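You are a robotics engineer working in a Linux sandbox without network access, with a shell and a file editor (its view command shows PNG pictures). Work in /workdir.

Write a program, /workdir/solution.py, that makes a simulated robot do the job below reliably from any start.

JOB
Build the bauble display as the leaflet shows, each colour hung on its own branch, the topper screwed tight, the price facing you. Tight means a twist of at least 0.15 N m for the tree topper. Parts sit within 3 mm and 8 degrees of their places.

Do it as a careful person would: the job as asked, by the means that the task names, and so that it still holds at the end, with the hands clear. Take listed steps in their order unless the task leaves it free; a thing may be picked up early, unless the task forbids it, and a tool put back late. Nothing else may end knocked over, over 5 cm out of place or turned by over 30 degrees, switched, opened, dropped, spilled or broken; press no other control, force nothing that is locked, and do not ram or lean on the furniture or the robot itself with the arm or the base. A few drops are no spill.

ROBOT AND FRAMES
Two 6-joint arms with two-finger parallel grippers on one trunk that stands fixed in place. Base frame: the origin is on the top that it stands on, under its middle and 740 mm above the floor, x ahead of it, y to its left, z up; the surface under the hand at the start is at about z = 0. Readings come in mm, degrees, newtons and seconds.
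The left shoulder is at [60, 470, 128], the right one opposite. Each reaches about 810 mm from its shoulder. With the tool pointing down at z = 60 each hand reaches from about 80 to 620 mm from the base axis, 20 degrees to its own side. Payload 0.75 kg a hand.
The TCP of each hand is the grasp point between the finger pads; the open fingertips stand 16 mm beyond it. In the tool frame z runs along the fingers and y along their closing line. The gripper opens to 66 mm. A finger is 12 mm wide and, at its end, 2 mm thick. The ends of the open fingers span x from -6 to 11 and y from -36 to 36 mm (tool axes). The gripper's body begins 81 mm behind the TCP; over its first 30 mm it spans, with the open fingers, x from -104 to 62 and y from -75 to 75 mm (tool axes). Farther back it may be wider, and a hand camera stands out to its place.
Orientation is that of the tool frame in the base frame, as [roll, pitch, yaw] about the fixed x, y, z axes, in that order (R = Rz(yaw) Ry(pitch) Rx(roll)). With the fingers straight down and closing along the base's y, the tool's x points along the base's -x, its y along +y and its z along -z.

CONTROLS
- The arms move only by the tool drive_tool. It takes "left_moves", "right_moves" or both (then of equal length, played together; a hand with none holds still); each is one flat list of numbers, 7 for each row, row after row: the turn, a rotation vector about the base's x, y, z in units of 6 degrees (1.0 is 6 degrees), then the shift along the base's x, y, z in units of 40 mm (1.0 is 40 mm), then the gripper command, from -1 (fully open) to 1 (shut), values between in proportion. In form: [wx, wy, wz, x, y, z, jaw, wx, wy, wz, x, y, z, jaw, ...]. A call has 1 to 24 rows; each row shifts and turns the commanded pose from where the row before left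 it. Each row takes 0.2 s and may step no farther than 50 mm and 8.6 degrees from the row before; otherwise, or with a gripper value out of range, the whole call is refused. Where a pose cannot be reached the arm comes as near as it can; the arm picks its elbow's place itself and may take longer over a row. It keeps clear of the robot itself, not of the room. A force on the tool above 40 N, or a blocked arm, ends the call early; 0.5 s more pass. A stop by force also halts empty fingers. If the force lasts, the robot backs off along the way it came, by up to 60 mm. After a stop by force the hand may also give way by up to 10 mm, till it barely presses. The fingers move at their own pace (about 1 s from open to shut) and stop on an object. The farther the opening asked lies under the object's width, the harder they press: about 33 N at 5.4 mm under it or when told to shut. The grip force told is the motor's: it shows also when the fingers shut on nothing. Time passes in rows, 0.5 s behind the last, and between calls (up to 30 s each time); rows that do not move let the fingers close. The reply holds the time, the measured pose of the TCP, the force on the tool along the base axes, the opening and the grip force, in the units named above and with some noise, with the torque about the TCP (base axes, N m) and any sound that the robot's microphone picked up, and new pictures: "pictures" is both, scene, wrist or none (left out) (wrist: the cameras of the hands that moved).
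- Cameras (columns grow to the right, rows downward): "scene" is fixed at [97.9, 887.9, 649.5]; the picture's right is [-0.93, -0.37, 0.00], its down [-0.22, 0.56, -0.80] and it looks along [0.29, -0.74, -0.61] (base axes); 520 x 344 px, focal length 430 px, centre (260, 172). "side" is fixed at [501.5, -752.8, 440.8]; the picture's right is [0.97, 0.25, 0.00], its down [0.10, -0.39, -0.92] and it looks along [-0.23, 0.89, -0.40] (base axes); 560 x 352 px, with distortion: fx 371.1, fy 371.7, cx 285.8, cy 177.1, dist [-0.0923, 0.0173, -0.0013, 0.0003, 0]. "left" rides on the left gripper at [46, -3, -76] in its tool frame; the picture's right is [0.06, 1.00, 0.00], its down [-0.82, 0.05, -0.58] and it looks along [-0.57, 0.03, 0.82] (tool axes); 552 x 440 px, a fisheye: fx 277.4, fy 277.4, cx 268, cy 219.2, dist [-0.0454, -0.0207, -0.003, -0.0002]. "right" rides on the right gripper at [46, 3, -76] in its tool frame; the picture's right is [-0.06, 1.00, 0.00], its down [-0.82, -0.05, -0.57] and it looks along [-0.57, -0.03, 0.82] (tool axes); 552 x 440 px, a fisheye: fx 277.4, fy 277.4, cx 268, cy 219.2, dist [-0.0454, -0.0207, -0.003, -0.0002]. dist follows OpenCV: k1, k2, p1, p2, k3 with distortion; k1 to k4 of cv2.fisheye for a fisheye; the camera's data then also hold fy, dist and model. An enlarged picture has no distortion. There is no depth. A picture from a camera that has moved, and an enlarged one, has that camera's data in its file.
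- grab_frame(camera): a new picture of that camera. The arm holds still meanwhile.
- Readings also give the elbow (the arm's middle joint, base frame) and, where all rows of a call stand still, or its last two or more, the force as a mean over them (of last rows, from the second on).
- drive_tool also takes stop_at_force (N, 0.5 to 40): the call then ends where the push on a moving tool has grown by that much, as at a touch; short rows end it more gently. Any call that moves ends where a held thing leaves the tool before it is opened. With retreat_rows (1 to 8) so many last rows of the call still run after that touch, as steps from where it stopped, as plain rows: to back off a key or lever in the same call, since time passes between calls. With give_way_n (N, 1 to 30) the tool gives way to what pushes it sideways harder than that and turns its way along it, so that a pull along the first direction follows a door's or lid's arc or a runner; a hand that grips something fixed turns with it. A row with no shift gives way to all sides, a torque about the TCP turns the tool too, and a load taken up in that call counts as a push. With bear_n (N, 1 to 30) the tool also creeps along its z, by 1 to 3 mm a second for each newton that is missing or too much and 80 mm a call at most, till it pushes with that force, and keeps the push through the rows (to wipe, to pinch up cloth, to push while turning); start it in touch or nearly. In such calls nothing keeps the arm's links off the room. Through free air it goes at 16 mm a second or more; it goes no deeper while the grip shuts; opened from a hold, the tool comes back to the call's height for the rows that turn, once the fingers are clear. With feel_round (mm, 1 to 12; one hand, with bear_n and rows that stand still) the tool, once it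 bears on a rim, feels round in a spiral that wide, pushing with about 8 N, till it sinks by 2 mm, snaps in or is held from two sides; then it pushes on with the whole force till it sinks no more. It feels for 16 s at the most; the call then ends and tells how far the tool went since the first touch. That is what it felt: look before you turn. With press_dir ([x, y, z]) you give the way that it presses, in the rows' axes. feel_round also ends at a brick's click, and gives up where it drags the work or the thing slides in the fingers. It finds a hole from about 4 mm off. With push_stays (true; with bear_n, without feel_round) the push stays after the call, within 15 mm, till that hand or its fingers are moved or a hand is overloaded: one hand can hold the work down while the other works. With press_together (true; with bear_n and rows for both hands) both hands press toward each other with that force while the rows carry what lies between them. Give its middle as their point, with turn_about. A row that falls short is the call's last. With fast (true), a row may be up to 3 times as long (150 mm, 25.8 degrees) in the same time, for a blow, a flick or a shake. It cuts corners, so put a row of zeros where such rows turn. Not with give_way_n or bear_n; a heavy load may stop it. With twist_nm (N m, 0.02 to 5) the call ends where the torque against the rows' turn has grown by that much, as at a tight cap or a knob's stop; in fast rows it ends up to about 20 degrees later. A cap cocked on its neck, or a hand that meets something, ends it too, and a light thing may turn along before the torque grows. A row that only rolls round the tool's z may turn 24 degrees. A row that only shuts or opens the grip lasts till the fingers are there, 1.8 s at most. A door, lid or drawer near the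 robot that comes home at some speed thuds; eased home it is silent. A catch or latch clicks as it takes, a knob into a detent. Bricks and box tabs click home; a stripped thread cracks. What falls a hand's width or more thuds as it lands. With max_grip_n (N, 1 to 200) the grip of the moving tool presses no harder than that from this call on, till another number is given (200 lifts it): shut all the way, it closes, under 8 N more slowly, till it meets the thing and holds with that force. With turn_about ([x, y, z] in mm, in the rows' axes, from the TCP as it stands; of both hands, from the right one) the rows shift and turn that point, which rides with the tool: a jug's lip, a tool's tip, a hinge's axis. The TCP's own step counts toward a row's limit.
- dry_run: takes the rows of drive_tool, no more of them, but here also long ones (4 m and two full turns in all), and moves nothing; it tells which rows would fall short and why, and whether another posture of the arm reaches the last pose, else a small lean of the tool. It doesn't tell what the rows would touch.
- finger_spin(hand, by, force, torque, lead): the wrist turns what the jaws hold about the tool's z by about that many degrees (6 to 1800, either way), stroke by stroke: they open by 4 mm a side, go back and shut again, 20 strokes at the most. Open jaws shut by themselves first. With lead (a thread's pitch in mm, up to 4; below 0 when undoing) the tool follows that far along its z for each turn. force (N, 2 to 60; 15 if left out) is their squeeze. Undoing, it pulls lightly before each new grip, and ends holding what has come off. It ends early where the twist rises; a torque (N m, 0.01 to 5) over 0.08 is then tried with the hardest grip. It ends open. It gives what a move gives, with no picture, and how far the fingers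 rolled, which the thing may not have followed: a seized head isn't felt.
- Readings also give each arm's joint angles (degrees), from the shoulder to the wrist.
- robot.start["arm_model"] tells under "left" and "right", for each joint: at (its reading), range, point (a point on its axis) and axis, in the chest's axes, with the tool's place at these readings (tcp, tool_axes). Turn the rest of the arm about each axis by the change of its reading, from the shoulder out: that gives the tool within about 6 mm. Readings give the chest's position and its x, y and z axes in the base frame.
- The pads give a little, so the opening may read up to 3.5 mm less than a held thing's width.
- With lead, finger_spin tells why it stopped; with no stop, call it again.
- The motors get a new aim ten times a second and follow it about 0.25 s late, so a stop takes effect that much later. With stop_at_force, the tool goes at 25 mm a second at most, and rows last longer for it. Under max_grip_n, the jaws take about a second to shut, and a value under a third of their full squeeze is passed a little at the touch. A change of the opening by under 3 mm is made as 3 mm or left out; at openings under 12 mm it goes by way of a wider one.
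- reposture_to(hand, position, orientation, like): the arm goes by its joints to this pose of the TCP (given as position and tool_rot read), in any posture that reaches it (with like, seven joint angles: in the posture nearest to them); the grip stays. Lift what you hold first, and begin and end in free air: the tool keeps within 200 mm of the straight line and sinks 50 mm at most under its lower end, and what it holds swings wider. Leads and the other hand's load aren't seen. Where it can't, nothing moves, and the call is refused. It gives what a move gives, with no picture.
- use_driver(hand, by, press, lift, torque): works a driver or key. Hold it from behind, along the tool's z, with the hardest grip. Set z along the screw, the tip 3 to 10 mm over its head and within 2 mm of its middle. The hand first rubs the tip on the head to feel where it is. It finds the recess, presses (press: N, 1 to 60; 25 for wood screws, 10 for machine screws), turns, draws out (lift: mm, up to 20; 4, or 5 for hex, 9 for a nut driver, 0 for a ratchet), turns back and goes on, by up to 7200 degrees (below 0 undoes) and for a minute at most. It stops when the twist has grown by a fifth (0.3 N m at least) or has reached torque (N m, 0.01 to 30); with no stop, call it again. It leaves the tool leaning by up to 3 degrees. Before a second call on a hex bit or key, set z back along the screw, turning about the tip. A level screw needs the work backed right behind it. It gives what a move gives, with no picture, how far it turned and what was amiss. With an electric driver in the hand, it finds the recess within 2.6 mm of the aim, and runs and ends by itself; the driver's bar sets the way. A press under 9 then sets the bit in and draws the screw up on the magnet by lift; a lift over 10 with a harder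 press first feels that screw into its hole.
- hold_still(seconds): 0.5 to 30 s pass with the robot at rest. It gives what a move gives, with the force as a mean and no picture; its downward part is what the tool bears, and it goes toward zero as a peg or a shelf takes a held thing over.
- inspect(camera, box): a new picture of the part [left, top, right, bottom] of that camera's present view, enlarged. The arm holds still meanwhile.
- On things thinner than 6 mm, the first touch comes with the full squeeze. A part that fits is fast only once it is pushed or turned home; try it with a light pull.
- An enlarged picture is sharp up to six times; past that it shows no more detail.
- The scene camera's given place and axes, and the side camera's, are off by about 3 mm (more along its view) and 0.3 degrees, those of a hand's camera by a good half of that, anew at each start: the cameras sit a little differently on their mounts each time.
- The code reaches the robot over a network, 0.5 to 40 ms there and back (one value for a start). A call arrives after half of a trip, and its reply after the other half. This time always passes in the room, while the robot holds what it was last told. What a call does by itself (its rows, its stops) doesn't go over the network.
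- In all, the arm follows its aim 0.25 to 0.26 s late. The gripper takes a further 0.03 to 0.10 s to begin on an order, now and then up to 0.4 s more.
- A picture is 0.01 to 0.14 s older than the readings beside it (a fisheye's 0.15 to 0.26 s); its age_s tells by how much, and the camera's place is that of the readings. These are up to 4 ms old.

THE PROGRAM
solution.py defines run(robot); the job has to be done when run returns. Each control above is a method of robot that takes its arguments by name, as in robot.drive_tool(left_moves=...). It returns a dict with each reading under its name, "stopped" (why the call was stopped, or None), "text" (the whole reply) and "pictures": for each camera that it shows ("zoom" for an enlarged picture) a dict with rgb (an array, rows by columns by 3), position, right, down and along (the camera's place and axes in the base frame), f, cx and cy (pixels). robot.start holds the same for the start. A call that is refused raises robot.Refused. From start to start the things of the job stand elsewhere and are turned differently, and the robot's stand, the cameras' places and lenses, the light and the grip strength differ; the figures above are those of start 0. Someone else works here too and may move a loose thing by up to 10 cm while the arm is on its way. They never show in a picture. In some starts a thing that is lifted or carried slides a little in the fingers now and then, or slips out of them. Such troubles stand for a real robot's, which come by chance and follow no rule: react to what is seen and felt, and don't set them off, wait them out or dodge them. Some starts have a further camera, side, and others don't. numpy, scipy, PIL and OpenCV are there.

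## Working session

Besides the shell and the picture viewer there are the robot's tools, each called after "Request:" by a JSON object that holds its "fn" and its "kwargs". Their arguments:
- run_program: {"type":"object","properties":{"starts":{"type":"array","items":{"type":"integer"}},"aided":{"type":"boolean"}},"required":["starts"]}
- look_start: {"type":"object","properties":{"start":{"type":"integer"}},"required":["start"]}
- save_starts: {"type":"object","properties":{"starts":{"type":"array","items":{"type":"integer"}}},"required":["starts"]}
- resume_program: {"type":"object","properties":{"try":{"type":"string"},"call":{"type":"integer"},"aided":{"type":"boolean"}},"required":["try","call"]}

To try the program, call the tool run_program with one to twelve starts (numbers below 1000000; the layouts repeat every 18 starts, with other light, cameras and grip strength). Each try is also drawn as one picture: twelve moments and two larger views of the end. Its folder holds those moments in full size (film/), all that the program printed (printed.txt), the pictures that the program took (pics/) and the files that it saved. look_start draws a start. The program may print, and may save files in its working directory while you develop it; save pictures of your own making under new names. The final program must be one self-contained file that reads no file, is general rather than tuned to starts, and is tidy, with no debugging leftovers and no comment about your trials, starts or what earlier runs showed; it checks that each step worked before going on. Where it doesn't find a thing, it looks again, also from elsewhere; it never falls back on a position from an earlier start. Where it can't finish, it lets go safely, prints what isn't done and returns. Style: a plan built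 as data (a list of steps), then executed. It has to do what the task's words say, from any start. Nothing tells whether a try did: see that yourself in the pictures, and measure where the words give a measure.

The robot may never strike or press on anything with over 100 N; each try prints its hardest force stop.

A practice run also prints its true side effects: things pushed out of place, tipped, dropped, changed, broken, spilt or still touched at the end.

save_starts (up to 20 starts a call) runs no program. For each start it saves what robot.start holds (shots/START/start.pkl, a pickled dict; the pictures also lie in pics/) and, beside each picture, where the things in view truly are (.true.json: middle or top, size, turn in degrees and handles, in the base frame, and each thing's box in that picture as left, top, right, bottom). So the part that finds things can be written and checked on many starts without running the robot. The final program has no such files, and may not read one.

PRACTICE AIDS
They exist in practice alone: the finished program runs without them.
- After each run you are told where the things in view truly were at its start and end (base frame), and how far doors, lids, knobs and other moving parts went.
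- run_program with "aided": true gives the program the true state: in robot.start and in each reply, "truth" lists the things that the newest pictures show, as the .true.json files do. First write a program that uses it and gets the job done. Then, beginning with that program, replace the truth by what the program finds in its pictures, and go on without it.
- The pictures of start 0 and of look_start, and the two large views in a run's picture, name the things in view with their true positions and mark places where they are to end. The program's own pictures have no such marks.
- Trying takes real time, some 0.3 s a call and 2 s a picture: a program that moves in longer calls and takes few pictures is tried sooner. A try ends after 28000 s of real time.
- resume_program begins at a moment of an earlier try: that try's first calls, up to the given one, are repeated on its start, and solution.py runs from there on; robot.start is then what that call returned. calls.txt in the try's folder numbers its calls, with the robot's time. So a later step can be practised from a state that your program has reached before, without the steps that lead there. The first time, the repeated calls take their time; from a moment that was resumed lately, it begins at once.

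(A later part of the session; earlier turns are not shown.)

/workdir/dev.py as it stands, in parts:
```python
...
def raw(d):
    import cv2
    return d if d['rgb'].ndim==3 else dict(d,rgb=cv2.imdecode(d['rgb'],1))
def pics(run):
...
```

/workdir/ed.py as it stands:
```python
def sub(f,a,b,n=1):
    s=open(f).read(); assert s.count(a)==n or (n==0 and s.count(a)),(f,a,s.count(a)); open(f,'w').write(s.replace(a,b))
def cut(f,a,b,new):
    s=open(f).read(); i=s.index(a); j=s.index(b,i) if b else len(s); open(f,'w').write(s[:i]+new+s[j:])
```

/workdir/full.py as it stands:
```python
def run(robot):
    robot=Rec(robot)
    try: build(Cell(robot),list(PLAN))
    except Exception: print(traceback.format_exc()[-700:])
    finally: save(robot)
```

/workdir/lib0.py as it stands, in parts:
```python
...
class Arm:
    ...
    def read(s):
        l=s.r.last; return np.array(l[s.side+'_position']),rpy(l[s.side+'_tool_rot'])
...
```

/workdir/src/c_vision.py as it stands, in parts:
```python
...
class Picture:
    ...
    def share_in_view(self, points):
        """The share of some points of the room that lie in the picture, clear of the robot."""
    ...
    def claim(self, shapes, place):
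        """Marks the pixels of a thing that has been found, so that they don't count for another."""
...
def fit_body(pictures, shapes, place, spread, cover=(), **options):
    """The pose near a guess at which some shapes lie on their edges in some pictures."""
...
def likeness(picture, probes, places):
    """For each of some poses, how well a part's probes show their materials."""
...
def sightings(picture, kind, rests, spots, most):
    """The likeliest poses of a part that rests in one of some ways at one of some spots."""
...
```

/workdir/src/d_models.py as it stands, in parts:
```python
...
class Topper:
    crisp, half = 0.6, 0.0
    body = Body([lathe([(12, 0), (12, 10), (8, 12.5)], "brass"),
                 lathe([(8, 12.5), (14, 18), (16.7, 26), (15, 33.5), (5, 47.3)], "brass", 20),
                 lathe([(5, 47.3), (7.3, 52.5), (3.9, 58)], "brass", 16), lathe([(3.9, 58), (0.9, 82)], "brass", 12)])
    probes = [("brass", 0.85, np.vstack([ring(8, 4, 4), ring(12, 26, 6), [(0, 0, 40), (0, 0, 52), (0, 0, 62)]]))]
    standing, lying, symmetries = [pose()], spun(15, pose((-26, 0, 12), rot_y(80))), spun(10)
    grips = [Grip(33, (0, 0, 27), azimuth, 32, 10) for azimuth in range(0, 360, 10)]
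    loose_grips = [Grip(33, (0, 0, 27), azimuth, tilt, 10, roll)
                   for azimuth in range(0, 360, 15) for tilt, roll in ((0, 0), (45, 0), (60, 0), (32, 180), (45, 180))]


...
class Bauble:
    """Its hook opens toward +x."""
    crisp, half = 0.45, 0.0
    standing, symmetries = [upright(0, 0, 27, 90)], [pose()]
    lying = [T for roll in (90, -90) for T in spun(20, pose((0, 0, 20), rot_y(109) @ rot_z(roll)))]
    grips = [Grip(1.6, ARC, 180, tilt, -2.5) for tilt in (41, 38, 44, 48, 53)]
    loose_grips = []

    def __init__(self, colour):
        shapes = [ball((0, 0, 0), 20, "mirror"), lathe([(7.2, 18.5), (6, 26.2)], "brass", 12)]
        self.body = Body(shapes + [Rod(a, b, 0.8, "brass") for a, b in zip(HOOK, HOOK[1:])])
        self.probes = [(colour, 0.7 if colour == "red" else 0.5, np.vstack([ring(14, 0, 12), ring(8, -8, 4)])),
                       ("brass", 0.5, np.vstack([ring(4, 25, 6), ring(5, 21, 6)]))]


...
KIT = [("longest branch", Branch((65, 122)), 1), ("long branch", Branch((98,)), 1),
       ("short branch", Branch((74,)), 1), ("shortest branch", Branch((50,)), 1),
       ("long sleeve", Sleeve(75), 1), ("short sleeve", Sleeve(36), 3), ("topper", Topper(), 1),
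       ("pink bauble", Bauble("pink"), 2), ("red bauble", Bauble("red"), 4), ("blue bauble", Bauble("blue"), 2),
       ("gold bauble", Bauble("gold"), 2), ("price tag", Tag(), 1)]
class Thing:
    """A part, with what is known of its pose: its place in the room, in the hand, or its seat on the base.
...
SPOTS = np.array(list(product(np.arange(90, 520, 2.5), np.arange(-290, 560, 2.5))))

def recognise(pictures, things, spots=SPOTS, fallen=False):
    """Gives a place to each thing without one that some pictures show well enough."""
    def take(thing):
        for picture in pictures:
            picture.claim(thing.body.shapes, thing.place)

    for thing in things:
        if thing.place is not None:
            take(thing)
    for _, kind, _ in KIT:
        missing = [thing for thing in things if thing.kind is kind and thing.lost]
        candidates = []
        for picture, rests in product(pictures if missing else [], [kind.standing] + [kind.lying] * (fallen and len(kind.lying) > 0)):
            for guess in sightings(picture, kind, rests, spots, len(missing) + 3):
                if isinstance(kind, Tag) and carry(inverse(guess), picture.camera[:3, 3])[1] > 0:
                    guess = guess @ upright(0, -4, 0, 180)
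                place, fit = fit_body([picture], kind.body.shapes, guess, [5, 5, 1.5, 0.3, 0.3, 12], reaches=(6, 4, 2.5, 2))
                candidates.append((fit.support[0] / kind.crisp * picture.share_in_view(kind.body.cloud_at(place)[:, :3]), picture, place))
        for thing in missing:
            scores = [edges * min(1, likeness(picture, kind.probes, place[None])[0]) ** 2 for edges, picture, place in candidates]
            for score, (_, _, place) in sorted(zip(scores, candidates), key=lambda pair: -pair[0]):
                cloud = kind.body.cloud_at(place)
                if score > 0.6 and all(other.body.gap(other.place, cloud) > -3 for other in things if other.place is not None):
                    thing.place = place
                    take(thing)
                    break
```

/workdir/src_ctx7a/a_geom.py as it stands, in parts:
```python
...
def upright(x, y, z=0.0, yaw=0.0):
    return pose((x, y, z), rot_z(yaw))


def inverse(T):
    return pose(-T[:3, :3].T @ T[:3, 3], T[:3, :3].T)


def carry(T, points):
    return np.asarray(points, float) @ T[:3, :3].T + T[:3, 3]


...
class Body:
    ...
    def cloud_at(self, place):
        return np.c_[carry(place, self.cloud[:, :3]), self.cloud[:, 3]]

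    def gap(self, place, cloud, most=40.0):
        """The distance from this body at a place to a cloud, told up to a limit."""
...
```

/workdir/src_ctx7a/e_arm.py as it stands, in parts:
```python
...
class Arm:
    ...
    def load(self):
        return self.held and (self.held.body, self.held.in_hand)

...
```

```bash
cd /workdir && cat src/i_tag.py src/j_topper.py src/k_bauble.py src/y_plan.py; cat exp_common.py full.py res.py mk.sh
```

```text
# ---------------------------------------------------------------- the price tag

def sight_slot(cell, seat, end):
    """The base's pose as the left hand finds it by the slot, from either side of it."""
    tools = [lambda thing, aside=aside: cell.base @ shifted(seat, [14 * end, aside, TAB + 14]) @ inverse(thing.in_hand) for aside in (-15, 10)]
    pictures = sight(cell, tools, carry(cell.base, rectangle(45, 20, BASE_TOP, centre=SLOT[:2])))
    base, fit = best_fit(pictures, SLAB.shapes, cell.base, [4, 4, 2, 0.4, 0.4, 1], [(POST.shapes, cell.base)], 50, 0.8)
    note("post", pictures, fit, base @ seat, cell.base @ seat)
    if np.mean(fit.support) < 0.45:
        raise Trouble("the slot is not where it was")
    return base


def feel_into_slot(arm, seat, end, inward, across):
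    """Works the held tag's tab into the slot, corner first: that corner finds the slot's side, then its end.

    Tells whether the tab went home.
    """
    corner = np.array([15.0 * end, -2, 0])

    def tool(along, across, height, dip, tip):
        return seat @ pose(corner + [-along * end, across, TAB + height], rot_x(tip) @ rot_y(dip * end)) @ pose(-corner) @ inverse(arm.held.in_hand)

    def press(*numbers):
        arm.move(tool(*numbers), 1.5, free=False)
        now = inverse(seat) @ arm.tool @ arm.held.in_hand
        note("  tab", np.array(numbers, float), (carry(now, corner) - corner - (0, 0, TAB)) * (-end, 1, 1), turn_vector(now[:3, :3]))
        return (carry(now, corner) - corner - (0, 0, TAB)) * (-end, 1, 1)

    arm.move(tool(inward, across, 12, 7, 7), 8)
    arm.settle(tool(inward, across, 3, 7, 7))
    _, y, z = press(inward, across, -2.5, 7, 7)
    _, y, z = press(inward, -2.5, z - 1.5, 7, 7)
    _, y, z = press(inward, y, z - 4, 7, 3)
    x, y, z = press(-2.5, y, z - 0.5, 7, 1)
    x, y, z = press(x - 1, y, z - 3.5, 6, 0)
    x, y, z = press(x - 0.5, y, z - 3.5, 2, 0)
    return press(x, y, max(z - 4, -TAB - 3), 0, 0)[2] < 3 - TAB


def slot_in(cell, name, seat):
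    """Stands the price tag in its slot."""
    arm = cell.left

    def onward(thing, grip):
        tools = [cell.base @ seat @ pose((0, 0, 3), rot_x(lean) @ rot_y(lean * np.sign(grip.tool[0, 3]))) @ grip.tool for lean in (0, 7)]
        gap = spare(arm, tools + [backed(tools[0], 45), shifted(tools[0], [0, 0, 30])], cell.room(arm, [thing]), grip.opening)
        return min(gap, 12) / (1 + strain(arm, tools[0]) / 8)

    thing = fetch(cell, name, onward)
    end, thing.goal = np.sign(arm.grip.tool[0, 3]), seat
    for inward, across in ((4, 1.2), (4, 2.5), (6, 0)):
        base = sight_slot(cell, seat, end)
        if feel_into_slot(arm, base @ seat, end, inward, across):
            break
        arm.move(shifted(arm.tool, [0, 0, 18]), 4, free=False)
    else:
        raise Trouble("the price tag does not go into its slot")
    let_go(arm, base @ seat)
    miss = cell.miss_of(thing, seat)
    note("tag", miss)
    if miss is None or abs(miss[2]) > 2.5 or np.linalg.norm(miss[3:]) > 5:
        raise Trouble("the price tag does not stand well in its slot")
    cell.seat(thing)


# ---------------------------------------------------------------- the topper

STROKE, NOTCH, TIGHT = 90, 15, 0.32


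def topper_gap(cell, thing):
    """Finds the tree anew by its top branch, and tells how high the topper stands over that."""
    arm, branch = cell.left, cell.fitted("shortest branch")
    picture = cell.close_up(arm, thing, thing.place, [branch.body.cloud_at(branch.place)[:, :3]])
    hub = cell.match(picture, branch, branch.place, [5, 5, 2, 0.5, 0.5, 8], 15, range(-20, 21, 4))
    if hub is None:
        raise Trouble("the tree is not where it was")
    cell.move_base(hub @ inverse(branch.seat))
    found = cell.match(picture, thing, hub @ pose((0, 0, branch.kind.half + 2.5)), [0.7, 0.7, 4, 1, 1, 0.1], 6, least=0.38)
    if found is None:
        raise Trouble("the topper is not on the stud")
    gap = carry(inverse(hub), found[:3, 3])[2] - branch.kind.half
    thing.place = cell.base @ pose((0, 0, POST_TOP + gap))
    return gap


def set_on_stud(cell, name, seat):
    """Stands the topper on the start of the stud's thread."""
    thing, _, base = onto_stud(cell, name, seat, 9)
    let_go(cell.left, base @ seat, 25)
    gap = topper_gap(cell, thing)
    note("gap", gap)
    if gap > 8:
        raise Trouble("the topper is not down on the stud")
    cell.seat(thing)


def notches(cell, thing, start, press):
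    """Turns the left hand clockwise, a notch at a time, and tells the turn and the twist that is read after each."""
    for yaw in start - np.arange(NOTCH, STROKE + 1, NOTCH):
        swing(cell.left, shifted(thing.place, [0, 0, -press]), yaw + NOTCH, yaw, 8, free=not press, rest=1)
        yield yaw, cell.reply["left_ft_torque"][2]


def stroke(cell, thing, start, friction):
    """Grips the topper and turns it, bearing down to steady the base. Tells the turn at the end and the twist there."""
    arm, twists = cell.left, []
    arm.close()
    for (yaw, reading), idle in zip(notches(cell, thing, start, 4.0), friction):
        twists.append(reading - idle)
        if twists[-1] > TIGHT or sum(twist > TIGHT / 2 for twist in twists) > 2:
            break
    note("stroke", np.array(twists) * 10, difference(arm.tool, thing.place @ upright(0, 0, 0, yaw) @ arm.grip.tool), arm.width)
    return yaw, twists[-1]


def tighten(cell, name, seat):
    """Screws the topper down, stroke by stroke, till it is tight. A stroke with open fingers tells the joints' own friction."""
    arm, thing = cell.left, cell.fitted(name)
    arm.grip = thing.kind.grips[0]
    arm.opening, thing.place = arm.grip.opening, cell.base @ pose(thing.seat[:3, 3])
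    start = choose_yaw(cell, thing, seat, inverse(arm.grip.tool), (0, -STROKE / 2, -STROKE))
    if start is None:
        raise Trouble("the left hand cannot reach round the topper")
    arm.travel(backed(thing.place @ upright(0, 0, 0, start) @ arm.grip.tool, 30), cell.room(arm))
    topper_gap(cell, thing)
    arm.settle(thing.place @ upright(0, 0, 0, start) @ arm.grip.tool)
    friction = [reading for _, reading in notches(cell, thing, start, 0.0)]
    yaw, enough = start - STROKE, TIGHT
    for _ in range(45):
        swing(arm, thing.place, yaw, start, 20)
        yaw, twist = stroke(cell, thing, start, friction)
        if twist > TIGHT and thing.place[2, 3] > POST_TOP + 2.5:
            swing(arm, thing.place, yaw, start, 10, free=False)
            yaw = start
        arm.drive([arm.trail.aim(arm.read)])
        arm.open_to(arm.grip.opening)
        before, gap = cell.base, topper_gap(cell, thing)
        turned = difference(cell.base, before)[5]
        note("gap", gap, difference(cell.base, before))
        start, yaw = start - turned, yaw - turned
        if twist > enough and gap < 1.8:
            break
        if turned < -5:
            enough = max(0.2, enough - 0.06)
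    else:
        raise Trouble("the topper does not get tight")
    arm.move(backed(arm.tool, 60), 10)
    arm.trace, thing.seat = [], seat
    cell.follow_base()


# ---------------------------------------------------------------- the baubles

# Places of the rod in the plane of the hook (toward its opening, up): clear of it, in its mouth, in it, and bearing it.
CLEAR, MOUTH, INSIDE, BORNE = (16, 37), (2, 42.5), (0, 48.3), (0, 54.4)
RELEASE, RETREAT = 9.0, 18.0


def by_rod(branch, x, facing, rod):
    """The pose of a bauble at x along a branch, its hook turned to some facing, that has the rod at some place in the hook's plane."""
    return branch.place @ upright(x, 0, 0, facing) @ pose((-rod[0] / abs(np.sin(np.radians(facing))), 0, -rod[1]))


def rod_in_hook(branch, x, place):
    """Where the rod crosses the plane of a bauble's hook: how far from x along the branch, and where in that plane."""
    rod = inverse(place) @ branch.place
    along = -rod[1, 3] / rod[1, 0]
    return along - x, carry(rod, (along, 0, 0))[[0, 2]]


def hanging_way(branch, x, facing, in_hand):
    """The tool's poses that bring a bauble behind the rod from the branch's free end, and those that lead out again."""
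    line = np.linspace(np.sign(x) * (branch.kind.end + 20), x, 5)
    return ([by_rod(branch, at, facing, CLEAR) @ inverse(in_hand) for at in line],
            [backed(by_rod(branch, at, facing, INSIDE) @ inverse(in_hand), RETREAT) for at in line[::-1]])


def choose_facing(cell, thing, branch, x, in_hand):
    """The best facing of the hook, after its rating, which is over 1 where the hand has room."""
    arm, rated = cell.left, []
    room, bare = cell.room(arm, [thing]), cell.room(arm, [thing, branch])
    for side, askew in product((90, -90), (0, 10, -10, 20, -20)):
        inward, outward = hanging_way(branch, x, side + askew, in_hand)
        gap = min(spare(arm, inward, room, 2, (thing.body, in_hand)), spare(arm, [backed(outward[0], -RETREAT)] + outward, bare, RELEASE))
        rated.append((1 + min(gap + 1, 5) * 2 / (1 + abs(askew) / 15 + strain(arm, inward[0]) / 8) if gap > -20 else -1, side + askew))
    return max(rated)


def sight_branch(cell, thing, branch, x, doubt):
    """Renews the poses of a branch and of the bauble that is held or hung at x, and tells where the rod crosses the hook."""
    arm = cell.left
    place = arm.tool @ thing.in_hand if arm.held else thing.place
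    picture = cell.close_up(arm, thing, place, [carry(branch.place, [(x - 25, 0, 0), (x + 25, 0, 0)])])
    if arm.held:
        check_grip(cell, arm, picture)
    place = arm.tool @ thing.in_hand if arm.held else cell.match(picture, thing, place, [3, 3, 2, 4, 4, 6], 6)
    if place is None:
        raise Trouble("the %s does not hang on the %s" % (thing.name, branch.name))
    found = cell.match(picture, branch, branch.place, [doubt / 2, doubt / 2, 1.5, 0.3, 1, doubt / 4], doubt)
    if found is None:
        raise Trouble("the %s is not where it was" % branch.name)
    branch.place = found
    note("rod", *rod_in_hook(branch, x, place))
    return rod_in_hook(branch, x, place)


def centre_hook(arm, hung, astray):
    """Slides a hanging bauble to its pose by shutting the very tips of the fingers on the top of its hook."""
    tool = hung @ arm.grip.tool
    arm.open_to(min(2 * abs(astray) + 6, 16))
    arm.settle(backed(tool, 4))
    arm.close(8)
    arm.open_to(RELEASE)
    arm.move(backed(tool, RETREAT + 4), 10)


def hang(cell, name, where):
    """Hangs a bauble on a branch, midway between the beads at x."""
    arm, branch, x = cell.left, cell.fitted(where[0]), where[1]
    thing = fetch(cell, name, lambda thing, grip: choose_facing(cell, thing, branch, x, inverse(grip.tool))[0])
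    rating, facing = choose_facing(cell, thing, branch, x, thing.in_hand)
    note("dry", thing.name[:2], round(rating), facing)
    if rating < 0:
        raise BadGrip(arm)
    thing.goal = inverse(cell.base) @ by_rod(branch, x, facing, BORNE)
    arm.travel(hanging_way(branch, x, facing, thing.in_hand)[0][0], cell.room(arm))
    sight_branch(cell, thing, branch, x, 8)
    for tool in hanging_way(branch, x, facing, thing.in_hand)[0][1::3]:
        arm.move(tool)
    sight_branch(cell, thing, branch, x, 3)
    arm.settle(by_rod(branch, x, facing, MOUTH) @ inverse(thing.in_hand))
    for allowed in np.linspace(0.7, 1.7, 8):
        miss = arm.settle(by_rod(branch, x, facing, INSIDE) @ inverse(thing.in_hand))
        note("hook", miss @ branch.place[:3, :3])
        astray, rod = sight_branch(cell, thing, branch, x, 2)
        if abs(astray) < allowed and np.abs(rod - INSIDE).max() < 1.3 + allowed:
            break
    else:
        raise Trouble("the %s's hook does not get over the rod" % name)
    in_hand = thing.in_hand
    let_go(arm, by_rod(branch, x, facing, BORNE), RETREAT, RELEASE)
    for _ in range(3):
        astray, _ = sight_branch(cell, thing, branch, x, 2)
        if abs(astray) < 2.2:
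            break
        note("CENTRE", astray)
        centre_hook(arm, by_rod(branch, x, facing, BORNE), astray)
    arm.move(hanging_way(branch, x, facing, in_hand)[1][-1])
    arm.trace = []
    cell.seat(thing)


# ---------------------------------------------------------------- the plan

Step = namedtuple("Step", "words action part where")

PLAN = [
    Step("stand the price tag in the base, facing the robot", slot_in, "price tag", upright(0, -48, 22)),
    Step("slide on the long sleeve", slide_on, "long sleeve", upright(0, 0, 67.5)),
    Step("slide on the longest branch", slide_on, "longest branch", upright(0, 0, 112)),
    Step("square the base to the robot, if need be", square_up, "longest branch", 26),
    Step("slide on the first short sleeve", slide_on, "short sleeve", upright(0, 0, 137)),
    Step("slide on the long branch, crosswise", slide_on, "long branch", upright(0, 0, 162, 90)),
    Step("slide on the second short sleeve", slide_on, "short sleeve", upright(0, 0, 187)),
    Step("slide on the short branch", slide_on, "short branch", upright(0, 0, 212)),
    Step("slide on the third short sleeve", slide_on, "short sleeve", upright(0, 0, 237)),
    Step("slide on the shortest branch, crosswise", slide_on, "shortest branch", upright(0, 0, 262, 90)),
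    Step("set the topper on the stud", set_on_stud, "topper", upright(0, 0, POST_TOP + 4.5)),
    Step("screw the topper tight", tighten, "topper", upright(0, 0, POST_TOP)),
] + [
    Step("hang a %s bauble on the %s, %d mm from the post" % (colour, branch, x), hang, colour + " bauble", (branch, side * x))
    for colour, branch, x in [("red", "longest branch", 65), ("red", "longest branch", 122), ("gold", "long branch", 98),
                              ("blue", "short branch", 74), ("pink", "shortest branch", 50)]
    for side in (1, -1)
]


def withdraw(cell):
    """Gets the hands out of close quarters. Tells where each thing that has left a hand did so."""
    spots = {}
    for arm in (cell.left, cell.right):
        if arm.held and arm.width < arm.pinch / 2:
            spots[arm.held] = arm.tool[:3, 3]
            arm.release(None)
        elif arm.grip and not arm.held:
            arm.open_to(max(arm.opening, arm.grip.opening))
        arm.retrace()
    return spots


def recover(cell, trouble):
    """Brings the hands, and what is known of the things, back in order. Tells whether a part has got to its seat after all."""
    spots, seated = withdraw(cell), False
    if cell.right.held:
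        put_down(cell, cell.right)
    cell.park(cell.right)
    cell.follow_base()
    if cell.left.held and isinstance(trouble, BadGrip):
        put_down(cell, cell.left)
    for thing in cell.things:
        if thing.in_hand is None and (thing.lost or thing.goal is not None):
            miss = None if thing.goal is None else cell.miss_of(thing, thing.goal)
            note("MISS", miss)
            if miss is not None and np.linalg.norm(miss[:2]) < 6 and abs(miss[2]) < 3 and np.linalg.norm(miss[3:5]) < 7:
                cell.seat(thing)
                seated = True
            else:
                cell.find_again(thing, cell.left, spots.get(thing, cell.base[:3, 3]))
    return seated


def carry_out(cell, step):
    """Does a step; where it goes wrong, puts things in order and tries again."""
    trouble = None
    for _ in range(5):
        try:
            if trouble is None or not recover(cell, trouble):
                step.action(cell, step.part, step.where)
            return
        except (Trouble, cell.robot.Refused) as error:
            trouble = error
            print("%s: %s" % (step.words, error))
            note("TROUBLE", str(error))
    raise Trouble("it has gone wrong too often")


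def stand_clear(cell):
    """Puts down what is still held, and parks the hands."""
    for chore in [withdraw] + [lambda cell, arm=arm: arm.held and put_down(cell, arm) for arm in (cell.right, cell.left)] + \
                 [lambda cell, arm=arm: cell.park(arm) for arm in (cell.right, cell.left)]:
        try:
            chore(cell)
        except (Trouble, cell.robot.Refused) as error:
            print("While standing clear:", error)


def build(cell, steps):
    try:
        if cell.base is None:
            cell.prepare()
            mark(cell, "ready")
        while steps:
            carry_out(cell, steps[0])
            steps.pop(0)
            mark(cell, "s%d" % (len(PLAN) - len(steps)))
    except (Trouble, cell.robot.Refused) as error:
        print("Stopped:", error)
    stand_clear(cell)
    for step in steps[:1]:
        print("Not done:", step.words)

import pickle,sys,time,traceback
LOG=[]
class Rec:
    def __init__(s,robot): s.r=robot; s.start=robot.start; s.Refused=robot.Refused; LOG.append(('start',{},robot.start))
    def __getattr__(s,n):
        def f(**k):
            r=getattr(s.r,n)(**k); LOG.append((n,k,{a:b for a,b in r.items() if a not in('pictures','truth')}))
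            return r
        return f
np.set_printoptions(precision=1,suppress=True,linewidth=200)
MATCHES=[]; PICS=[]; FITS=[]; STATES={}; LAST=[None]; BASECALL=[0]
_pi=Picture.__init__
def _rec(self,data,tint,camera=None,cover=()):
    _pi(self,data,tint,camera,cover); self.index=len(PICS); PICS.append((dict(data,rgb=cv2.imencode('.jpg',data['rgb'],[1,94,cv2.IMWRITE_JPEG_SAMPLING_FACTOR,cv2.IMWRITE_JPEG_SAMPLING_FACTOR_444])[1]),tint,self.camera,[(p,m) for s,p,m in cover],LAST[0]))
Picture.__init__=_rec
_call=Cell.call
def _c(self,control,**k):
    r=_call(self,control,**k); LAST[0]=(control,k.get('camera'),self.reply['left_grip_width'],self.reply['right_grip_width'],len(LOG)-1); return r
Cell.call=_c
NOTES=open('notes.txt','w')
def ncall(): return BASECALL[0]+len(LOG)-1
def note(*a):
    out=[]
    if a[0]=='match': MATCHES.append((a[2].index,a[1],a[4],a[5],a[6],a[7]))
    if a[0]=='match': a=(a[0],a[1],[a[2]],a[3],difference(a[4],a[5]))
    if a[0]=='post': a=(a[0],a[1],a[2],difference(a[3],a[4]))
    for x in a:
        if isinstance(x,list) and x and isinstance(x[0],Picture): out.append('pic'+','.join(str(p.index) for p in x))
        elif isinstance(x,Fit):
            out.append('sup '+','.join('%.2f/%d'%sc for sc in zip(x.support,x.counts))); i=0
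            for o,pl in zip(getattr(x,'outlines',[]),x.places(x.x)):
                if len(o.uv): FITS.append((o.picture.index,o.pixels(pl),x.found[i:i+len(o.uv)])); i+=len(o.uv)
        elif isinstance(x,float): out.append('%.1f'%x)
        elif isinstance(x,(list,np.ndarray)): out.append('['+' '.join('%.1f'%v for v in np.ravel(x))+']')
        else: out.append(str(x))
    print(ncall(),*out,file=NOTES,flush=True)
def state(c):
    return dict(leaflet=c.leaflet,base=c.base,things=[(t.place,t.in_hand,t.seat) for t in c.things],more=[(t.home,t.goal) for t in c.things],n=ncall(),n0=BASECALL[0],
        arms={a.side:dict(offsets=a.offsets,opening=a.opening,pinch=a.pinch,grip=a.grip and dict(tool=a.grip.tool,span=a.grip.span,opening=a.grip.opening),aim=a.aim,trail=(a.trail.push.copy(),a.trail.state.copy(),a.trail.doubt.copy()),tint=a.tint,mount=a.mount,told_mount=a.told_mount,held=a.held and c.things.index(a.held)) for a in (c.left,c.right)})
def mark(c,name): STATES[name]=state(c); note('== mark',name)
def restore(robot,run,name):
    import glob
    S,first=pickle.load(open(glob.glob('/workdir/runs/%s/states.pkl'%run)[0],'rb')); S=S[name]
    now=robot.start; robot.start=first; c=Cell(robot); c.reply=now; BASECALL[0]=S['n']
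    c.base=S['base']; c.leaflet=S.get('leaflet',pose())
    for t,x in zip(c.things,S.get('more',[])): t.home,t.goal=x
    for t,x in zip(c.things,S['things']): t.place,t.in_hand,t.seat=x
    for a in (c.left,c.right):
        d=dict(S['arms'][a.side]); a.trail.push,a.trail.state,a.trail.doubt=d.pop('trail'); g=d.pop('grip',None); a.grip=g and type('G',(),g)(); a.__dict__.update(d); a.held=None if a.held is None else c.things[a.held]; a.read=read_joints(a.side,now)
    return c
def save(robot,extra=None):
    pickle.dump(LOG,open('log.pkl','wb')); pickle.dump((PICS,dict(extra or {},fits=FITS,matches=MATCHES)),open('pics.pkl','wb')); pickle.dump((STATES,robot.start),open('states.pkl','wb'))
def named(c,name): return [t for t in c.things if t.name==name and t.seat is None]
def run(robot):
    robot=Rec(robot)
    try: build(Cell(robot),list(PLAN))
    except Exception: print(traceback.format_exc()[-700:])
    finally: save(robot)
RES=('032_start16','s3')
def run(robot):
    robot=Rec(robot)
    try:
        c=restore(robot,*RES); n=0 if RES[1]=='ready' else int(RES[1][1:])
        if n==0: c.leaflet = pose((max(0, c.loose("price tag")[0].place[0, 3] + 40 - LEAFLET.low[0]), 0, 0))
        build(c,list(PLAN[n:]))
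    except Exception: print(traceback.format_exc()[-700:])
    finally: save(robot)
#!/bin/bash
# mk.sh [experiment.py]
if [ -n "$1" ]; then cat src/_head.py src/[a-y]_*.py exp_common.py $1 > solution.py; else cat src/_head.py src/[a-z]_*.py > solution.py; fi
python -c "import ast;ast.parse(open('solution.py').read())"
```

```bash
cd /workdir && cat dry.py off.py ed.py nt.sh t47.py; ls runs | tail -20; df -h . | tail -1
```

```text
# dry.py [layouts]: kinematic run of solution.py with perfect perception
import time,json,sys,pickle,traceback,os
from mock import Mock
LAY=pickle.load(open('layouts.pkl','rb'))
def go(k):
    G={}; exec(compile(open('solution.py').read(),'solution.py','exec'),G); np=G['np']; G['save']=lambda *x:0
    class F: support=[1,1]; counts=[99,99]; information=np.eye(6); x=0
    base,places=LAY[k]; m=Mock(k,G); C=G['Cell']; A=G['Arm']; out=[]; cells=[]
    C.base_in=lambda s,p,y:base if s.base is None else None; G['fit_body']=lambda p,sh,pl,*a,**o:(pl,F); A.calibrate_mount=lambda s:F; A.zoom=lambda s,*a,**k:type('P',(),dict(cover=[],camera=s.tool@s.mount,f=500))()
    C.cover=lambda *a,**k:[]; C.calibrate=lambda *a:0
    if not os.environ.get('FULL'): C.survey=lambda *a:[]
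    def rec(pics,things,**k):
        for t,p in zip(things,places):
            if t.place is None and t.in_hand is None: t.place=p
    G['recognise']=rec; G['note']=lambda *a:out.append(a) if a[0]=='dry' else 0; G['mark']=lambda *a:0
    G['topper_gap']=lambda c,t:(setattr(t,'place',c.base@G['pose']((0,0,269))),0)[1]
    cl=A.close
    def close(s,*f):
        cl(s,*f); tip=G['carry'](s.tool,G['PAD']); ts=[t for t in s.cell.things if t.place is not None]
        m.span[s.side]=max(0,s.grip.span-1); s.drive([],1); s.pinch=s.width
    A.close=close
    G['print']=lambda *a,**k:out.append(a); G['traceback']=type('T',(),dict(format_exc=lambda:traceback.format_exc()[-int(os.environ.get('TB',70)):],print_exc=staticmethod(lambda file=None:out.append((traceback.format_exc()[-int(os.environ.get('TB',70)):],))))); t=time.time()
    try: G['run'](m)
    except Exception: out.append((traceback.format_exc()[-600:],))
    return f"{k} calls {m.calls} rows {m.rows} {time.time()-t:.0f}s "+' | '.join(' '.join(str(x) for x in a if str(x)!='dry') for a in out if not str(a[0]).startswith('lon('))
if __name__=='__main__':
    from multiprocessing import Pool
    for r in Pool(2).imap(go,list(map(int,sys.argv[1:])) or range(18)): print(r,flush=True)
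# offline cell from a mark: c=cell(run,mark)
from dev import *
exec(compile(open('/workdir/solution.py').read().replace("NOTES=open('notes.txt','w')","NOTES=sys.stdout"),'solution.py','exec'))
np.set_printoptions(precision=1,suppress=True,linewidth=200)
def cell(run,name):
    S,_=pickle.load(open(glob.glob('/workdir/runs/%s/states.pkl'%run)[0],'rb')); L=log(run); n=S[name]['n']-S[name].get('n0',0)
    while 'left_position' not in L[n][2]: n-=1
    class R: start=L[n][2]
    return restore(R,run,name)
TREE=[('price tag',upright(0,-48,22)),('long sleeve',upright(0,0,67.5)),('longest branch',upright(0,0,112)),('short sleeve',upright(0,0,137)),('long branch',upright(0,0,162,90)),('short sleeve',upright(0,0,187)),('short branch',upright(0,0,212)),('short sleeve',upright(0,0,237)),('shortest branch',upright(0,0,262,90)),('topper',upright(0,0,269))]
def staged(k,n):
    LAY=pickle.load(open('/workdir/layouts.pkl','rb'))
    class R: start=pickle.load(open(f'/workdir/shots/{k}/start.pkl','rb'))
    c=Cell(R); c.base=LAY[k][0]
    for t,p in zip(c.things,LAY[k][1]): t.place=p
    for a in (c.left,c.right): a.read=a.posture(PARKED[a.side])
    for name,seat in TREE[:n]:
        t=named(c,name)[0]; t.seat=seat; t.place=c.base@seat
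    return c
def why(c,arm,tool,width,without=(),load=None):
    q=arm.posture(tool)
    if q is None: return 'unreachable'
    out={}
    for nm,cl in [(t.name+str(i),t.body.cloud_at(t.place)) for i,t in enumerate(c.things) if t.place is not None and t not in without]+[('post',POST.cloud_at(c.base)),('slab',SLAB.cloud_at(c.base)),('leaflet',LEAFLET.cloud),('trunk',TRUNK.cloud)]:
        out[nm+'/f']=fingers(round(width)).gap(tool,cl); out[nm+'/p']=PALM.gap(tool,cl)-5
        out[nm+'/l']=min((l.distance(cl[:,:3])-cl[:,3]).min()-15 for l in limbs(arm.side,q))
        if load: out[nm+'/load']=load[0].gap(tool@load[1],cl)
    return [(k,round(v,1)) for k,v in sorted(out.items(),key=lambda kv:kv[1])[:2]]
def sub(f,a,b,n=1):
    s=open(f).read(); assert s.count(a)==n or (n==0 and s.count(a)),(f,a,s.count(a)); open(f,'w').write(s.replace(a,b))
def cut(f,a,b,new):
    s=open(f).read(); i=s.index(a); j=s.index(b,i) if b else len(s); open(f,'w').write(s[:i]+new+s[j:])
#!/bin/bash
for d in runs/$1*; do echo "== $d $(tail -1 $d/notes.txt | cut -c1-60)"; grep -E "TROUBLE|STOP|FOUND|MISS|TIGHT|CENTRE|turned" $d/notes.txt | cut -c1-140 | head -${2:-12}; done
from off import *
def job(k):
    c=staged(k,10); arm=c.left; out=[]
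    if overstretched(c):
        y=heading(c.base[:,0]); c.move_base(c.base@upright(0,0,0,-np.clip(wrap(y+88),-20,20)))
    for st in PLAN[12:]:
        br=c.fitted(st.where[0]); x=st.where[1]; t=c.loose(st.part)[0]; room,bare=c.room(arm,[t]),c.room(arm,[t,br]); res=[]
        for g in t.kind.grips:
            ih=inverse(g.tool)
            for f in (90,-90):
                inward,outward=hanging_way(br,x,f,ih)
                L=[(spare(arm,[T],room,2,(t.body,ih)),'in%d'%i,T,2,[t],(t.body,ih)) for i,T in enumerate(inward)]+[(spare(arm,[T],bare,RELEASE),'out%d'%i,T,RELEASE,[t,br],None) for i,T in enumerate([backed(outward[0],-RETREAT)]+outward)]
                w=min(L,key=lambda e:e[0]); res.append((w[0],round(np.degrees(np.arccos(-g.tool[2,2]))),f,w))
        b=max(res,key=lambda e:e[0])
        if b[0]<3: out.append('%s%d: %.1f t%d f%d %s %s'%(st.part[:2],x,b[0],b[1],b[2],b[3][1],why(c,arm,*b[3][2:])[0]))
        t.goal=inverse(c.base)@by_rod(br,x,b[2],BORNE); c.seat(t)
    return '%d (%.0f) '%(k,heading(c.base[:,0]))+' | '.join(out).replace('np.float64','')
if __name__=='__main__':
    from multiprocessing import Pool
    for r in Pool(2).imap(job,list(map(int,sys.argv[1:])) or range(18)): print(r,flush=True)
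024_start9
025_start9
026_start9
027_start9
028_start9
029_start9
030_start9
031_start9
032_start1
032_start13
032_start16
032_start4
033_start16
034_start103
034_start218
034_start327
034_start439
034_start551
034_start674
035_start218
/dev/vda        252G  3.3G   78G   5% /
```

View /workdir/start0/pics/000_scene.png

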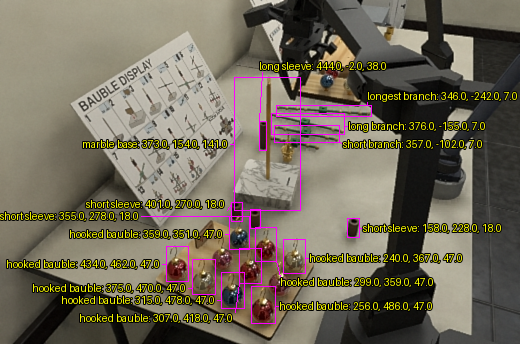

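```bash
cd /workdir && cat dev.py | head -40; ls; ls runs/034_start439; head -20 runs/034_start327/notes.txt | cut -c1-160
```

```text
import pickle,glob,os,sys
import numpy as np
np.set_printoptions(precision=2,suppress=True,linewidth=170)
def load(*names):
    g=sys._getframe(1).f_globals
    for n in ('_head',)+names: 
        f=glob.glob(f'/workdir/src/{n}*.py')[0]; exec(compile(open(f).read(),f,'exec'),g)
def log(run): return pickle.load(open(glob.glob(f'/workdir/runs/{run}/log.pkl')[0],'rb'))
def draw(fit,k=0,scale=1,gain=1.2):
    import cv2
    pics=[]
    for o in fit.outlines:
        if not any(o.picture is p for p in pics): pics.append(o.picture)
    pic=pics[k]; im=cv2.resize(np.clip(pic.colour*gain,0,255).astype(np.uint8),None,fx=scale,fy=scale,interpolation=cv2.INTER_CUBIC)
    P=fit.places(fit.x); i=0
    for o,pl in zip(fit.outlines,P):
        n=len(o.uv)
        if o.picture is pic:
            for (u,v),f in zip(o.pixels(pl),fit.found[i:i+n]): cv2.circle(im,(int(((u+.5)*scale-.5)*16),int(((v+.5)*scale-.5)*16)),14,(0,255,255) if f else (255,0,255),-1,cv2.LINE_AA,4)
        i+=n
    return im
def campose(p):
    from scipy.spatial.transform import Rotation
    T=np.eye(4); T[:3,3]=p['position']; T[:3,:3]=Rotation.from_matrix(np.array([p['right'],p['down'],p['along']]).T).as_matrix(); return T
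def raw(d):
    import cv2
    return d if d['rgb'].ndim==3 else dict(d,rgb=cv2.imdecode(d['rgb'],1))
def pics(run):
    import sys
    G=sys._getframe(1).f_globals
    P,X=pickle.load(open(glob.glob(f'/workdir/runs/{run}/pics.pkl')[0],'rb'))
    class Lazy:
        def __init__(s): s.c={}; s.raw=P
        def __len__(s): return len(P)
        def __getitem__(s,i):
            if i not in s.c:
                d,t,c,cov,last=P[i]; d=raw(d); w=last and last[2 if last[1]=='left' else 3]
                s.c[i]=G['Picture'](d,t,c,[(G['fingers'](round(w+1)).shapes,p,m) for p,m in cov[:1]])
            return s.c[i]
    return Lazy(),X
cal_006_start0.pkl
cal_006_start13.pkl
cal_006_start5.pkl
dev.py
dry.py
e1.py
e10.py
e11.py
e2.py
e3.py
e4.py
e5.py
e6.py
e7.py
e8.py
e9.py
ed.py
exp_common.py
full.py
g.py
kin.py
lay.py
layouts.pkl
lib0.py
mk.sh
mock.py
mos.py
notes.txt
nt.sh
off.py
ov.py
ov2.py
p.py
pics
res.py
runs
sheet.py
shots
solution.py
src
src_ctx7a
start0
t1.py
t10.py
t11.py
t12.py
t13.py
t14.py
t15.py
t16.py
t17.py
t18.py
t19.py
t2.py
t20.py
t21.py
t22.py
t23.py
t24.py
t25.py
t26.py
t27.py
t28.py
t3.py
t30.py
t31.py
t32.py
t33.py
t34.py
t35.py
t36.py
t4.py
t40.py
t41.py
t42.py
t43.py
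t44.py
t45.py
t46.py
t47.py
t5.py
t6.py
t7.py
t8.py
t9.py
v
zs.py
calls.txt
film
film.png
log.pkl
notes.txt
pics
pics.pkl
printed.txt
solution.py
states.pkl
3 base in sup 0.71/117 [388.2 153.4] -104.9
9 view base pic4 sup 0.94/294 [-7.1 10.0 -9.8 3.0 0.1 -5.5]
12 view base pic5 sup 0.86/361 [-5.6 -0.7 6.8 -1.3 0.8 -0.7]
15 view base pic6 sup 0.96/355 [0.9 -0.0 1.2 -0.3 0.1 0.0]
18 view base pic7 sup 0.90/360 [1.3 0.2 -0.2 0.1 -0.5 -0.1]
21 view base pic8 sup 0.87/446 [0.4 -0.6 0.1 -0.0 -0.3 0.1]
48 view base pic16 sup 0.94/304 [-28.5 13.5 2.9 3.8 6.2 -2.1]
51 view base pic17 sup 0.94/279 [1.8 -0.4 -1.0 0.4 -0.8 -0.0]
54 view base pic18 sup 0.90/365 [-2.6 0.8 1.7 -0.3 0.6 0.9]
57 view base pic19 sup 0.97/347 [0.3 0.8 -0.7 0.5 -0.3 0.2]
96 == mark ready
101 match price tag pic32 sup 0.84/182 [-1.6 0.1 1.6 0.0 -0.1 0.2]
104 match price tag pic33 sup 0.98/193 [0.2 -0.2 -0.3 -0.0 -0.1 -0.0]
109 take price tag [0.3 -0.7 0.9] 2.9
112 match price tag pic34 sup 0.83/169 [0.0 0.4 0.1 0.2 0.1 -0.0]
118 match price tag pic35 sup 0.84/153 [-0.1 -0.5 -0.1 -0.4 0.2 0.1]
121 match price tag pic36 sup 0.85/150 [0.0 -0.0 -0.0 -0.0 0.1 0.1]
121 post pic35,36 sup 0.76/158,0.93/190 [0.2 0.8 -0.5 -0.0 0.1 0.2]
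125   tab [4.0 1.2 -2.5 7.0 7.0] [4.6 0.4 -2.0] [6.7 7.3 0.6]
126   tab [4.0 -2.5 -3.5 7.0 7.0] [4.1 -0.3 -1.1] [7.4 6.9 0.7]
```

```bash
cd /workdir && cp -r src src_ctx8a && cat > t48.py <<'EOF'
from off import *
import re,time
LAY=pickle.load(open('layouts.pkl','rb'))
def survey(run):
    P,X=pics(run); L=open(f'runs/{run}/notes.txt').read().split('== mark ready')[0]
    v=[int(x) for x in re.findall(r'view base pic(\d+)',L)]
    lv=[i for i in v if P.raw[i][4][1]=='left']; rv=[i for i in v if P.raw[i][4][1]=='right']
    idx=[i for i in range(lv[-1]+1,rv[0]) if P.raw[i][4][1]=='left']
    i=rv[-1]+1
    while P.raw[i][4][1]=='right' and i<rv[-1]+4: idx.append(i); i+=1
    return [P[i] for i in idx],idx
def job(run):
    k=int(run.split('start')[1])%18; ps,idx=survey(run); things=[Thing(n,kd) for n,kd,c in KIT for _ in range(c)]
    SC.clear(); t=time.time(); recognise(ps,things); out=[]
    for th in things:
        if th.place is None: out.append(th.name+' LOST'); continue
        d=min(np.linalg.norm(th.place[:2,3]-p[:2,3]) for o,p in zip(things,LAY[k][1]) if o.name==th.name)
        if d>8: out.append('%s off %.0f'%(th.name,d))
    return f'{run} {len(idx)} {time.time()-t:.0f}s '+'; '.join(out)+' | '+' '.join('%s%.2f'%(''.join(w[0] for w in n.split()),s) for n,s in SC)
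SC=[]
def note(*a):
    if a[0]=='score': SC.append(a[1:])
if __name__=='__main__':
    from multiprocessing import Pool
    for r in Pool(2).imap(job,sys.argv[1:] or [os.path.basename(d) for d in sorted(glob.glob('runs/03[24]_*'))]): print(r,flush=True)
EOF
python - <<'EOF'
from ed import *
cut('src/d_models.py','def recognise(',None,'''def candidates(pictures, kind, spots, most, fallen):
    """Poses at which some pictures may show a kind of part, each with its picture and with how well its edges show."""
    for picture, rests in product(pictures, [kind.standing] + [kind.lying] * (fallen and len(kind.lying) > 0)):
        for guess in sightings(picture, kind, rests, spots, most):
            if isinstance(kind, Tag) and carry(inverse(guess), picture.camera[:3, 3])[1] > 0:
                guess = guess @ upright(0, -4, 0, 180)
            place, fit = fit_body([picture], kind.body.shapes, guess, [5, 5, 1.5, 0.3, 0.3, 12], reaches=(6, 4, 2.5, 2))
            yield place, picture, fit.support[0] / kind.crisp * picture.share_in_view(kind.body.cloud_at(place)[:, :3])


def recognise(pictures, things, spots=SPOTS, fallen=False):
    """Gives a place to each lost thing that some pictures show well enough; the surest ones claim their pixels first."""
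    def take(thing, place):
        thing.place = place
        for picture in pictures:
            picture.claim(thing.body.shapes, place)

    for thing in things:
        if thing.place is not None:
            take(thing, thing.place)
    offers = {}
    for least, thing in product((0.9, 0.75, 0.6), things):
        if not thing.lost:
            continue
        kind = thing.kind
        if kind not in offers:
            offers[kind] = list(candidates(pictures, kind, spots, 3 + sum(other.lost and other.kind is kind for other in things), fallen))
        rated = [(edges * min(1, likeness(picture, kind.probes, place[None])[0]) ** 2, place) for place, picture, edges in offers[kind]]
        for score, place in sorted(rated, key=lambda pair: -pair[0]):
            cloud = kind.body.cloud_at(place)
            if score > least and all(other.body.gap(other.place, cloud) > -3 for other in things if other.place is not None):
                note("score", thing.name, score)
                take(thing, place)
                break
''')
sub('src/d_models.py','crisp, half = 0.45, 0.0','crisp, half = 0.6, 0.0')
EOF
./mk.sh full.py; export OMP_NUM_THREADS=1 OPENBLAS_NUM_THREADS=1; python t48.py
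```

```text
-1 score longest branch 1.1
-1 score longest branch 1.1
-1 score long branch 1.2
-1 score long branch 1.2
-1 score short branch 1.1
-1 score short branch 1.2
-1 score shortest branch 1.2
-1 score long sleeve 1.2
-1 score shortest branch 1.1
-1 score short sleeve 1.1
-1 score short sleeve 1.1
-1 score short sleeve 1.0
-1 score long sleeve 1.1
-1 score topper 1.1
-1 score pink bauble 1.4
-1 score pink bauble 1.4
-1 score short sleeve 1.2
-1 score short sleeve 1.1
-1 score red bauble 1.3
-1 score red bauble 1.2
-1 score red bauble 1.2
-1 score red bauble 1.1
-1 score topper 1.4
-1 score blue bauble 1.3
-1 score blue bauble 1.0
-1 score pink bauble 1.4
-1 score pink bauble 1.3
-1 score gold bauble 1.4
-1 score gold bauble 1.4
-1 score price tag 1.6
032_start1 9 17s shortest branch off 15; long sleeve off 9; topper off 19; pink bauble off 53; pink bauble off 68; red bauble off 53; red bauble off 10; red bauble off 66; red bauble off 84; blue bauble off 140; blue bauble off 12; gold bauble off 55; gold bauble off 111 | 
-1 score red bauble 1.4
-1 score red bauble 1.3
-1 score red bauble 1.2
-1 score blue bauble 1.4
-1 score blue bauble 1.3
-1 score gold bauble 1.5
-1 score gold bauble 1.4
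-1 score longest branch 1.1
-1 score price tag 1.5
-1 score short sleeve 0.7
-1 score red bauble 0.6
032_start13 9 21s shortest branch off 12; long sleeve off 10; topper off 8; pink bauble off 54; red bauble off 65; red bauble off 54; red bauble off 85; blue bauble off 126; blue bauble off 54; gold bauble off 56; gold bauble off 54 | 
-1 score long branch 1.2
-1 score short branch 1.2
-1 score longest branch 1.0
-1 score shortest branch 1.1
-1 score long sleeve 1.2
-1 score short sleeve 1.2
-1 score short sleeve 1.2
-1 score short sleeve 1.0
-1 score long branch 1.2
-1 score topper 1.3
-1 score pink bauble 1.5
-1 score pink bauble 1.3
-1 score red bauble 1.3
-1 score red bauble 1.2
-1 score red bauble 1.2
-1 score red bauble 1.2
-1 score short branch 1.1
-1 score blue bauble 1.4
-1 score blue bauble 1.2
-1 score gold bauble 1.4
-1 score gold bauble 1.0
-1 score shortest branch 1.2
-1 score price tag 1.5
032_start16 9 17s shortest branch off 14; topper off 13; pink bauble off 59; pink bauble off 62; red bauble off 65; red bauble off 81; blue bauble off 80; gold bauble off 66; gold bauble off 121; price tag off 9 | 
-1 score long sleeve 1.2
-1 score short sleeve 1.2
-1 score short sleeve 1.1
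-1 score short sleeve 0.9
-1 score topper 1.3
-1 score longest branch 1.1
-1 score pink bauble 1.5
-1 score pink bauble 1.4
-1 score red bauble 1.4
-1 score red bauble 1.4
-1 score red bauble 1.3
-1 score red bauble 1.3
-1 score blue bauble 1.4
-1 score blue bauble 1.1
-1 score long branch 1.2
-1 score gold bauble 1.5
-1 score gold bauble 1.4
-1 score price tag 1.6
032_start4 9 20s topper off 10; pink bauble off 123; red bauble off 85; red bauble off 58; blue bauble off 57; gold bauble off 58; gold bauble off 62 | 
-1 score short branch 1.2
-1 score shortest branch 1.2
-1 score long sleeve 1.1
-1 score longest branch 0.9
-1 score short sleeve 1.2
-1 score short sleeve 1.2
-1 score short sleeve 0.9
-1 score topper 1.3
-1 score long branch 1.2
-1 score pink bauble 1.4
-1 score pink bauble 1.3
-1 score red bauble 1.4
-1 score red bauble 1.4
-1 score red bauble 1.2
-1 score short branch 1.0
-1 score blue bauble 1.4
-1 score blue bauble 1.3
-1 score shortest branch 1.1
-1 score gold bauble 1.5
-1 score gold bauble 1.4
-1 score long sleeve 1.1
-1 score price tag 1.5
-1 score red bauble 0.7
034_start103 9 20s shortest branch off 11; long sleeve off 8; pink bauble off 56; red bauble off 64; red bauble off 55; red bauble off 85; blue bauble off 124; blue bauble off 56; gold bauble off 57; gold bauble off 56 | 
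-1 score short sleeve 1.2
-1 score short sleeve 1.1
-1 score short sleeve 1.0
-1 score topper 1.2
-1 score pink bauble 1.4
-1 score pink bauble 1.2
-1 score red bauble 1.3
-1 score red bauble 1.2
-1 score red bauble 1.1
-1 score blue bauble 1.3
-1 score blue bauble 1.3
-1 score gold bauble 1.6
-1 score gold bauble 1.5
-1 score long branch 1.2
-1 score price tag 1.5
034_start218 9 19s longest branch off 8; shortest branch off 25; topper off 19; pink bauble off 131; pink bauble off 54; red bauble off 61; red bauble off 60; red bauble off 58; red bauble LOST; blue bauble off 60; blue bauble off 53; gold bauble off 66; gold bauble off 9 | 
-1 score short branch 1.2
-1 score longest branch 1.0
-1 score shortest branch 1.1
-1 score long branch 1.2
-1 score short sleeve 1.2
-1 score short sleeve 1.1
-1 score short sleeve 1.0
-1 score short branch 1.2
-1 score topper 1.2
-1 score shortest branch 1.0
-1 score pink bauble 1.4
-1 score pink bauble 1.3
-1 score red bauble 1.2
-1 score red bauble 1.0
-1 score red bauble 1.0
-1 score short sleeve 1.2
-1 score short sleeve 1.1
-1 score short sleeve 1.0
-1 score blue bauble 1.5
-1 score blue bauble 1.2
-1 score topper 1.3
-1 score gold bauble 1.5
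-1 score gold bauble 1.4
-1 score pink bauble 1.3
-1 score pink bauble 1.2
-1 score price tag 1.4
034_start327 9 21s longest branch LOST; long branch off 9; shortest branch off 33; long sleeve LOST; topper off 32; pink bauble off 54; pink bauble off 125; red bauble off 9; red bauble off 66; red bauble off 10; red bauble LOST; blue bauble off 67; blue bauble off 10; gold bauble off 11; gold bauble off 54 | 
-1 score red bauble 1.2
-1 score red bauble 1.1
-1 score red bauble 1.0
-1 score blue bauble 1.4
-1 score blue bauble 1.0
-1 score gold bauble 1.5
-1 score gold bauble 1.4
-1 score price tag 1.5
-1 score long sleeve 0.7
034_start439 9 18s pink bauble off 58; pink bauble off 61; red bauble off 61; red bauble off 59; red bauble LOST; blue bauble off 84; blue bauble off 61; gold bauble off 133; gold bauble off 60; price tag off 11 | 
-1 score longest branch 1.0
-1 score long branch 1.2
-1 score short branch 1.1
-1 score shortest branch 1.2
-1 score long branch 1.2
-1 score long sleeve 1.1
-1 score short sleeve 1.2
-1 score short sleeve 1.2
-1 score short sleeve 0.9
-1 score short branch 1.1
-1 score topper 1.2
-1 score pink bauble 1.6
-1 score pink bauble 1.5
-1 score shortest branch 1.2
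-1 score red bauble 1.4
-1 score red bauble 1.3
-1 score red bauble 1.3
-1 score red bauble 1.2
-1 score blue bauble 1.5
-1 score blue bauble 1.5
-1 score long sleeve 1.2
-1 score gold bauble 1.5
-1 score gold bauble 1.5
-1 score short sleeve 1.2
-1 score short sleeve 1.1
-1 score short sleeve 1.0
-1 score price tag 1.6
034_start551 9 18s longest branch off 9; long branch off 9; short branch off 10; shortest branch off 21; topper off 23; pink bauble off 79; pink bauble off 64; red bauble off 59; red bauble off 12; red bauble off 60; red bauble off 8; blue bauble off 59; blue bauble off 93; gold bauble off 58; gold bauble off 8; price tag off 9 | 
-1 score topper 1.2
-1 score pink bauble 1.5
-1 score pink bauble 1.3
-1 score red bauble 1.5
-1 score red bauble 1.4
-1 score red bauble 1.2
-1 score red bauble 1.2
-1 score blue bauble 1.5
-1 score blue bauble 1.4
-1 score gold bauble 1.5
-1 score gold bauble 1.4
-1 score price tag 1.6
-1 score longest branch 0.7
034_start674 9 21s shortest branch off 24; pink bauble off 59; red bauble off 59; red bauble off 57; blue bauble off 120; blue bauble off 56; gold bauble off 83; gold bauble off 87; price tag off 8 | 
```

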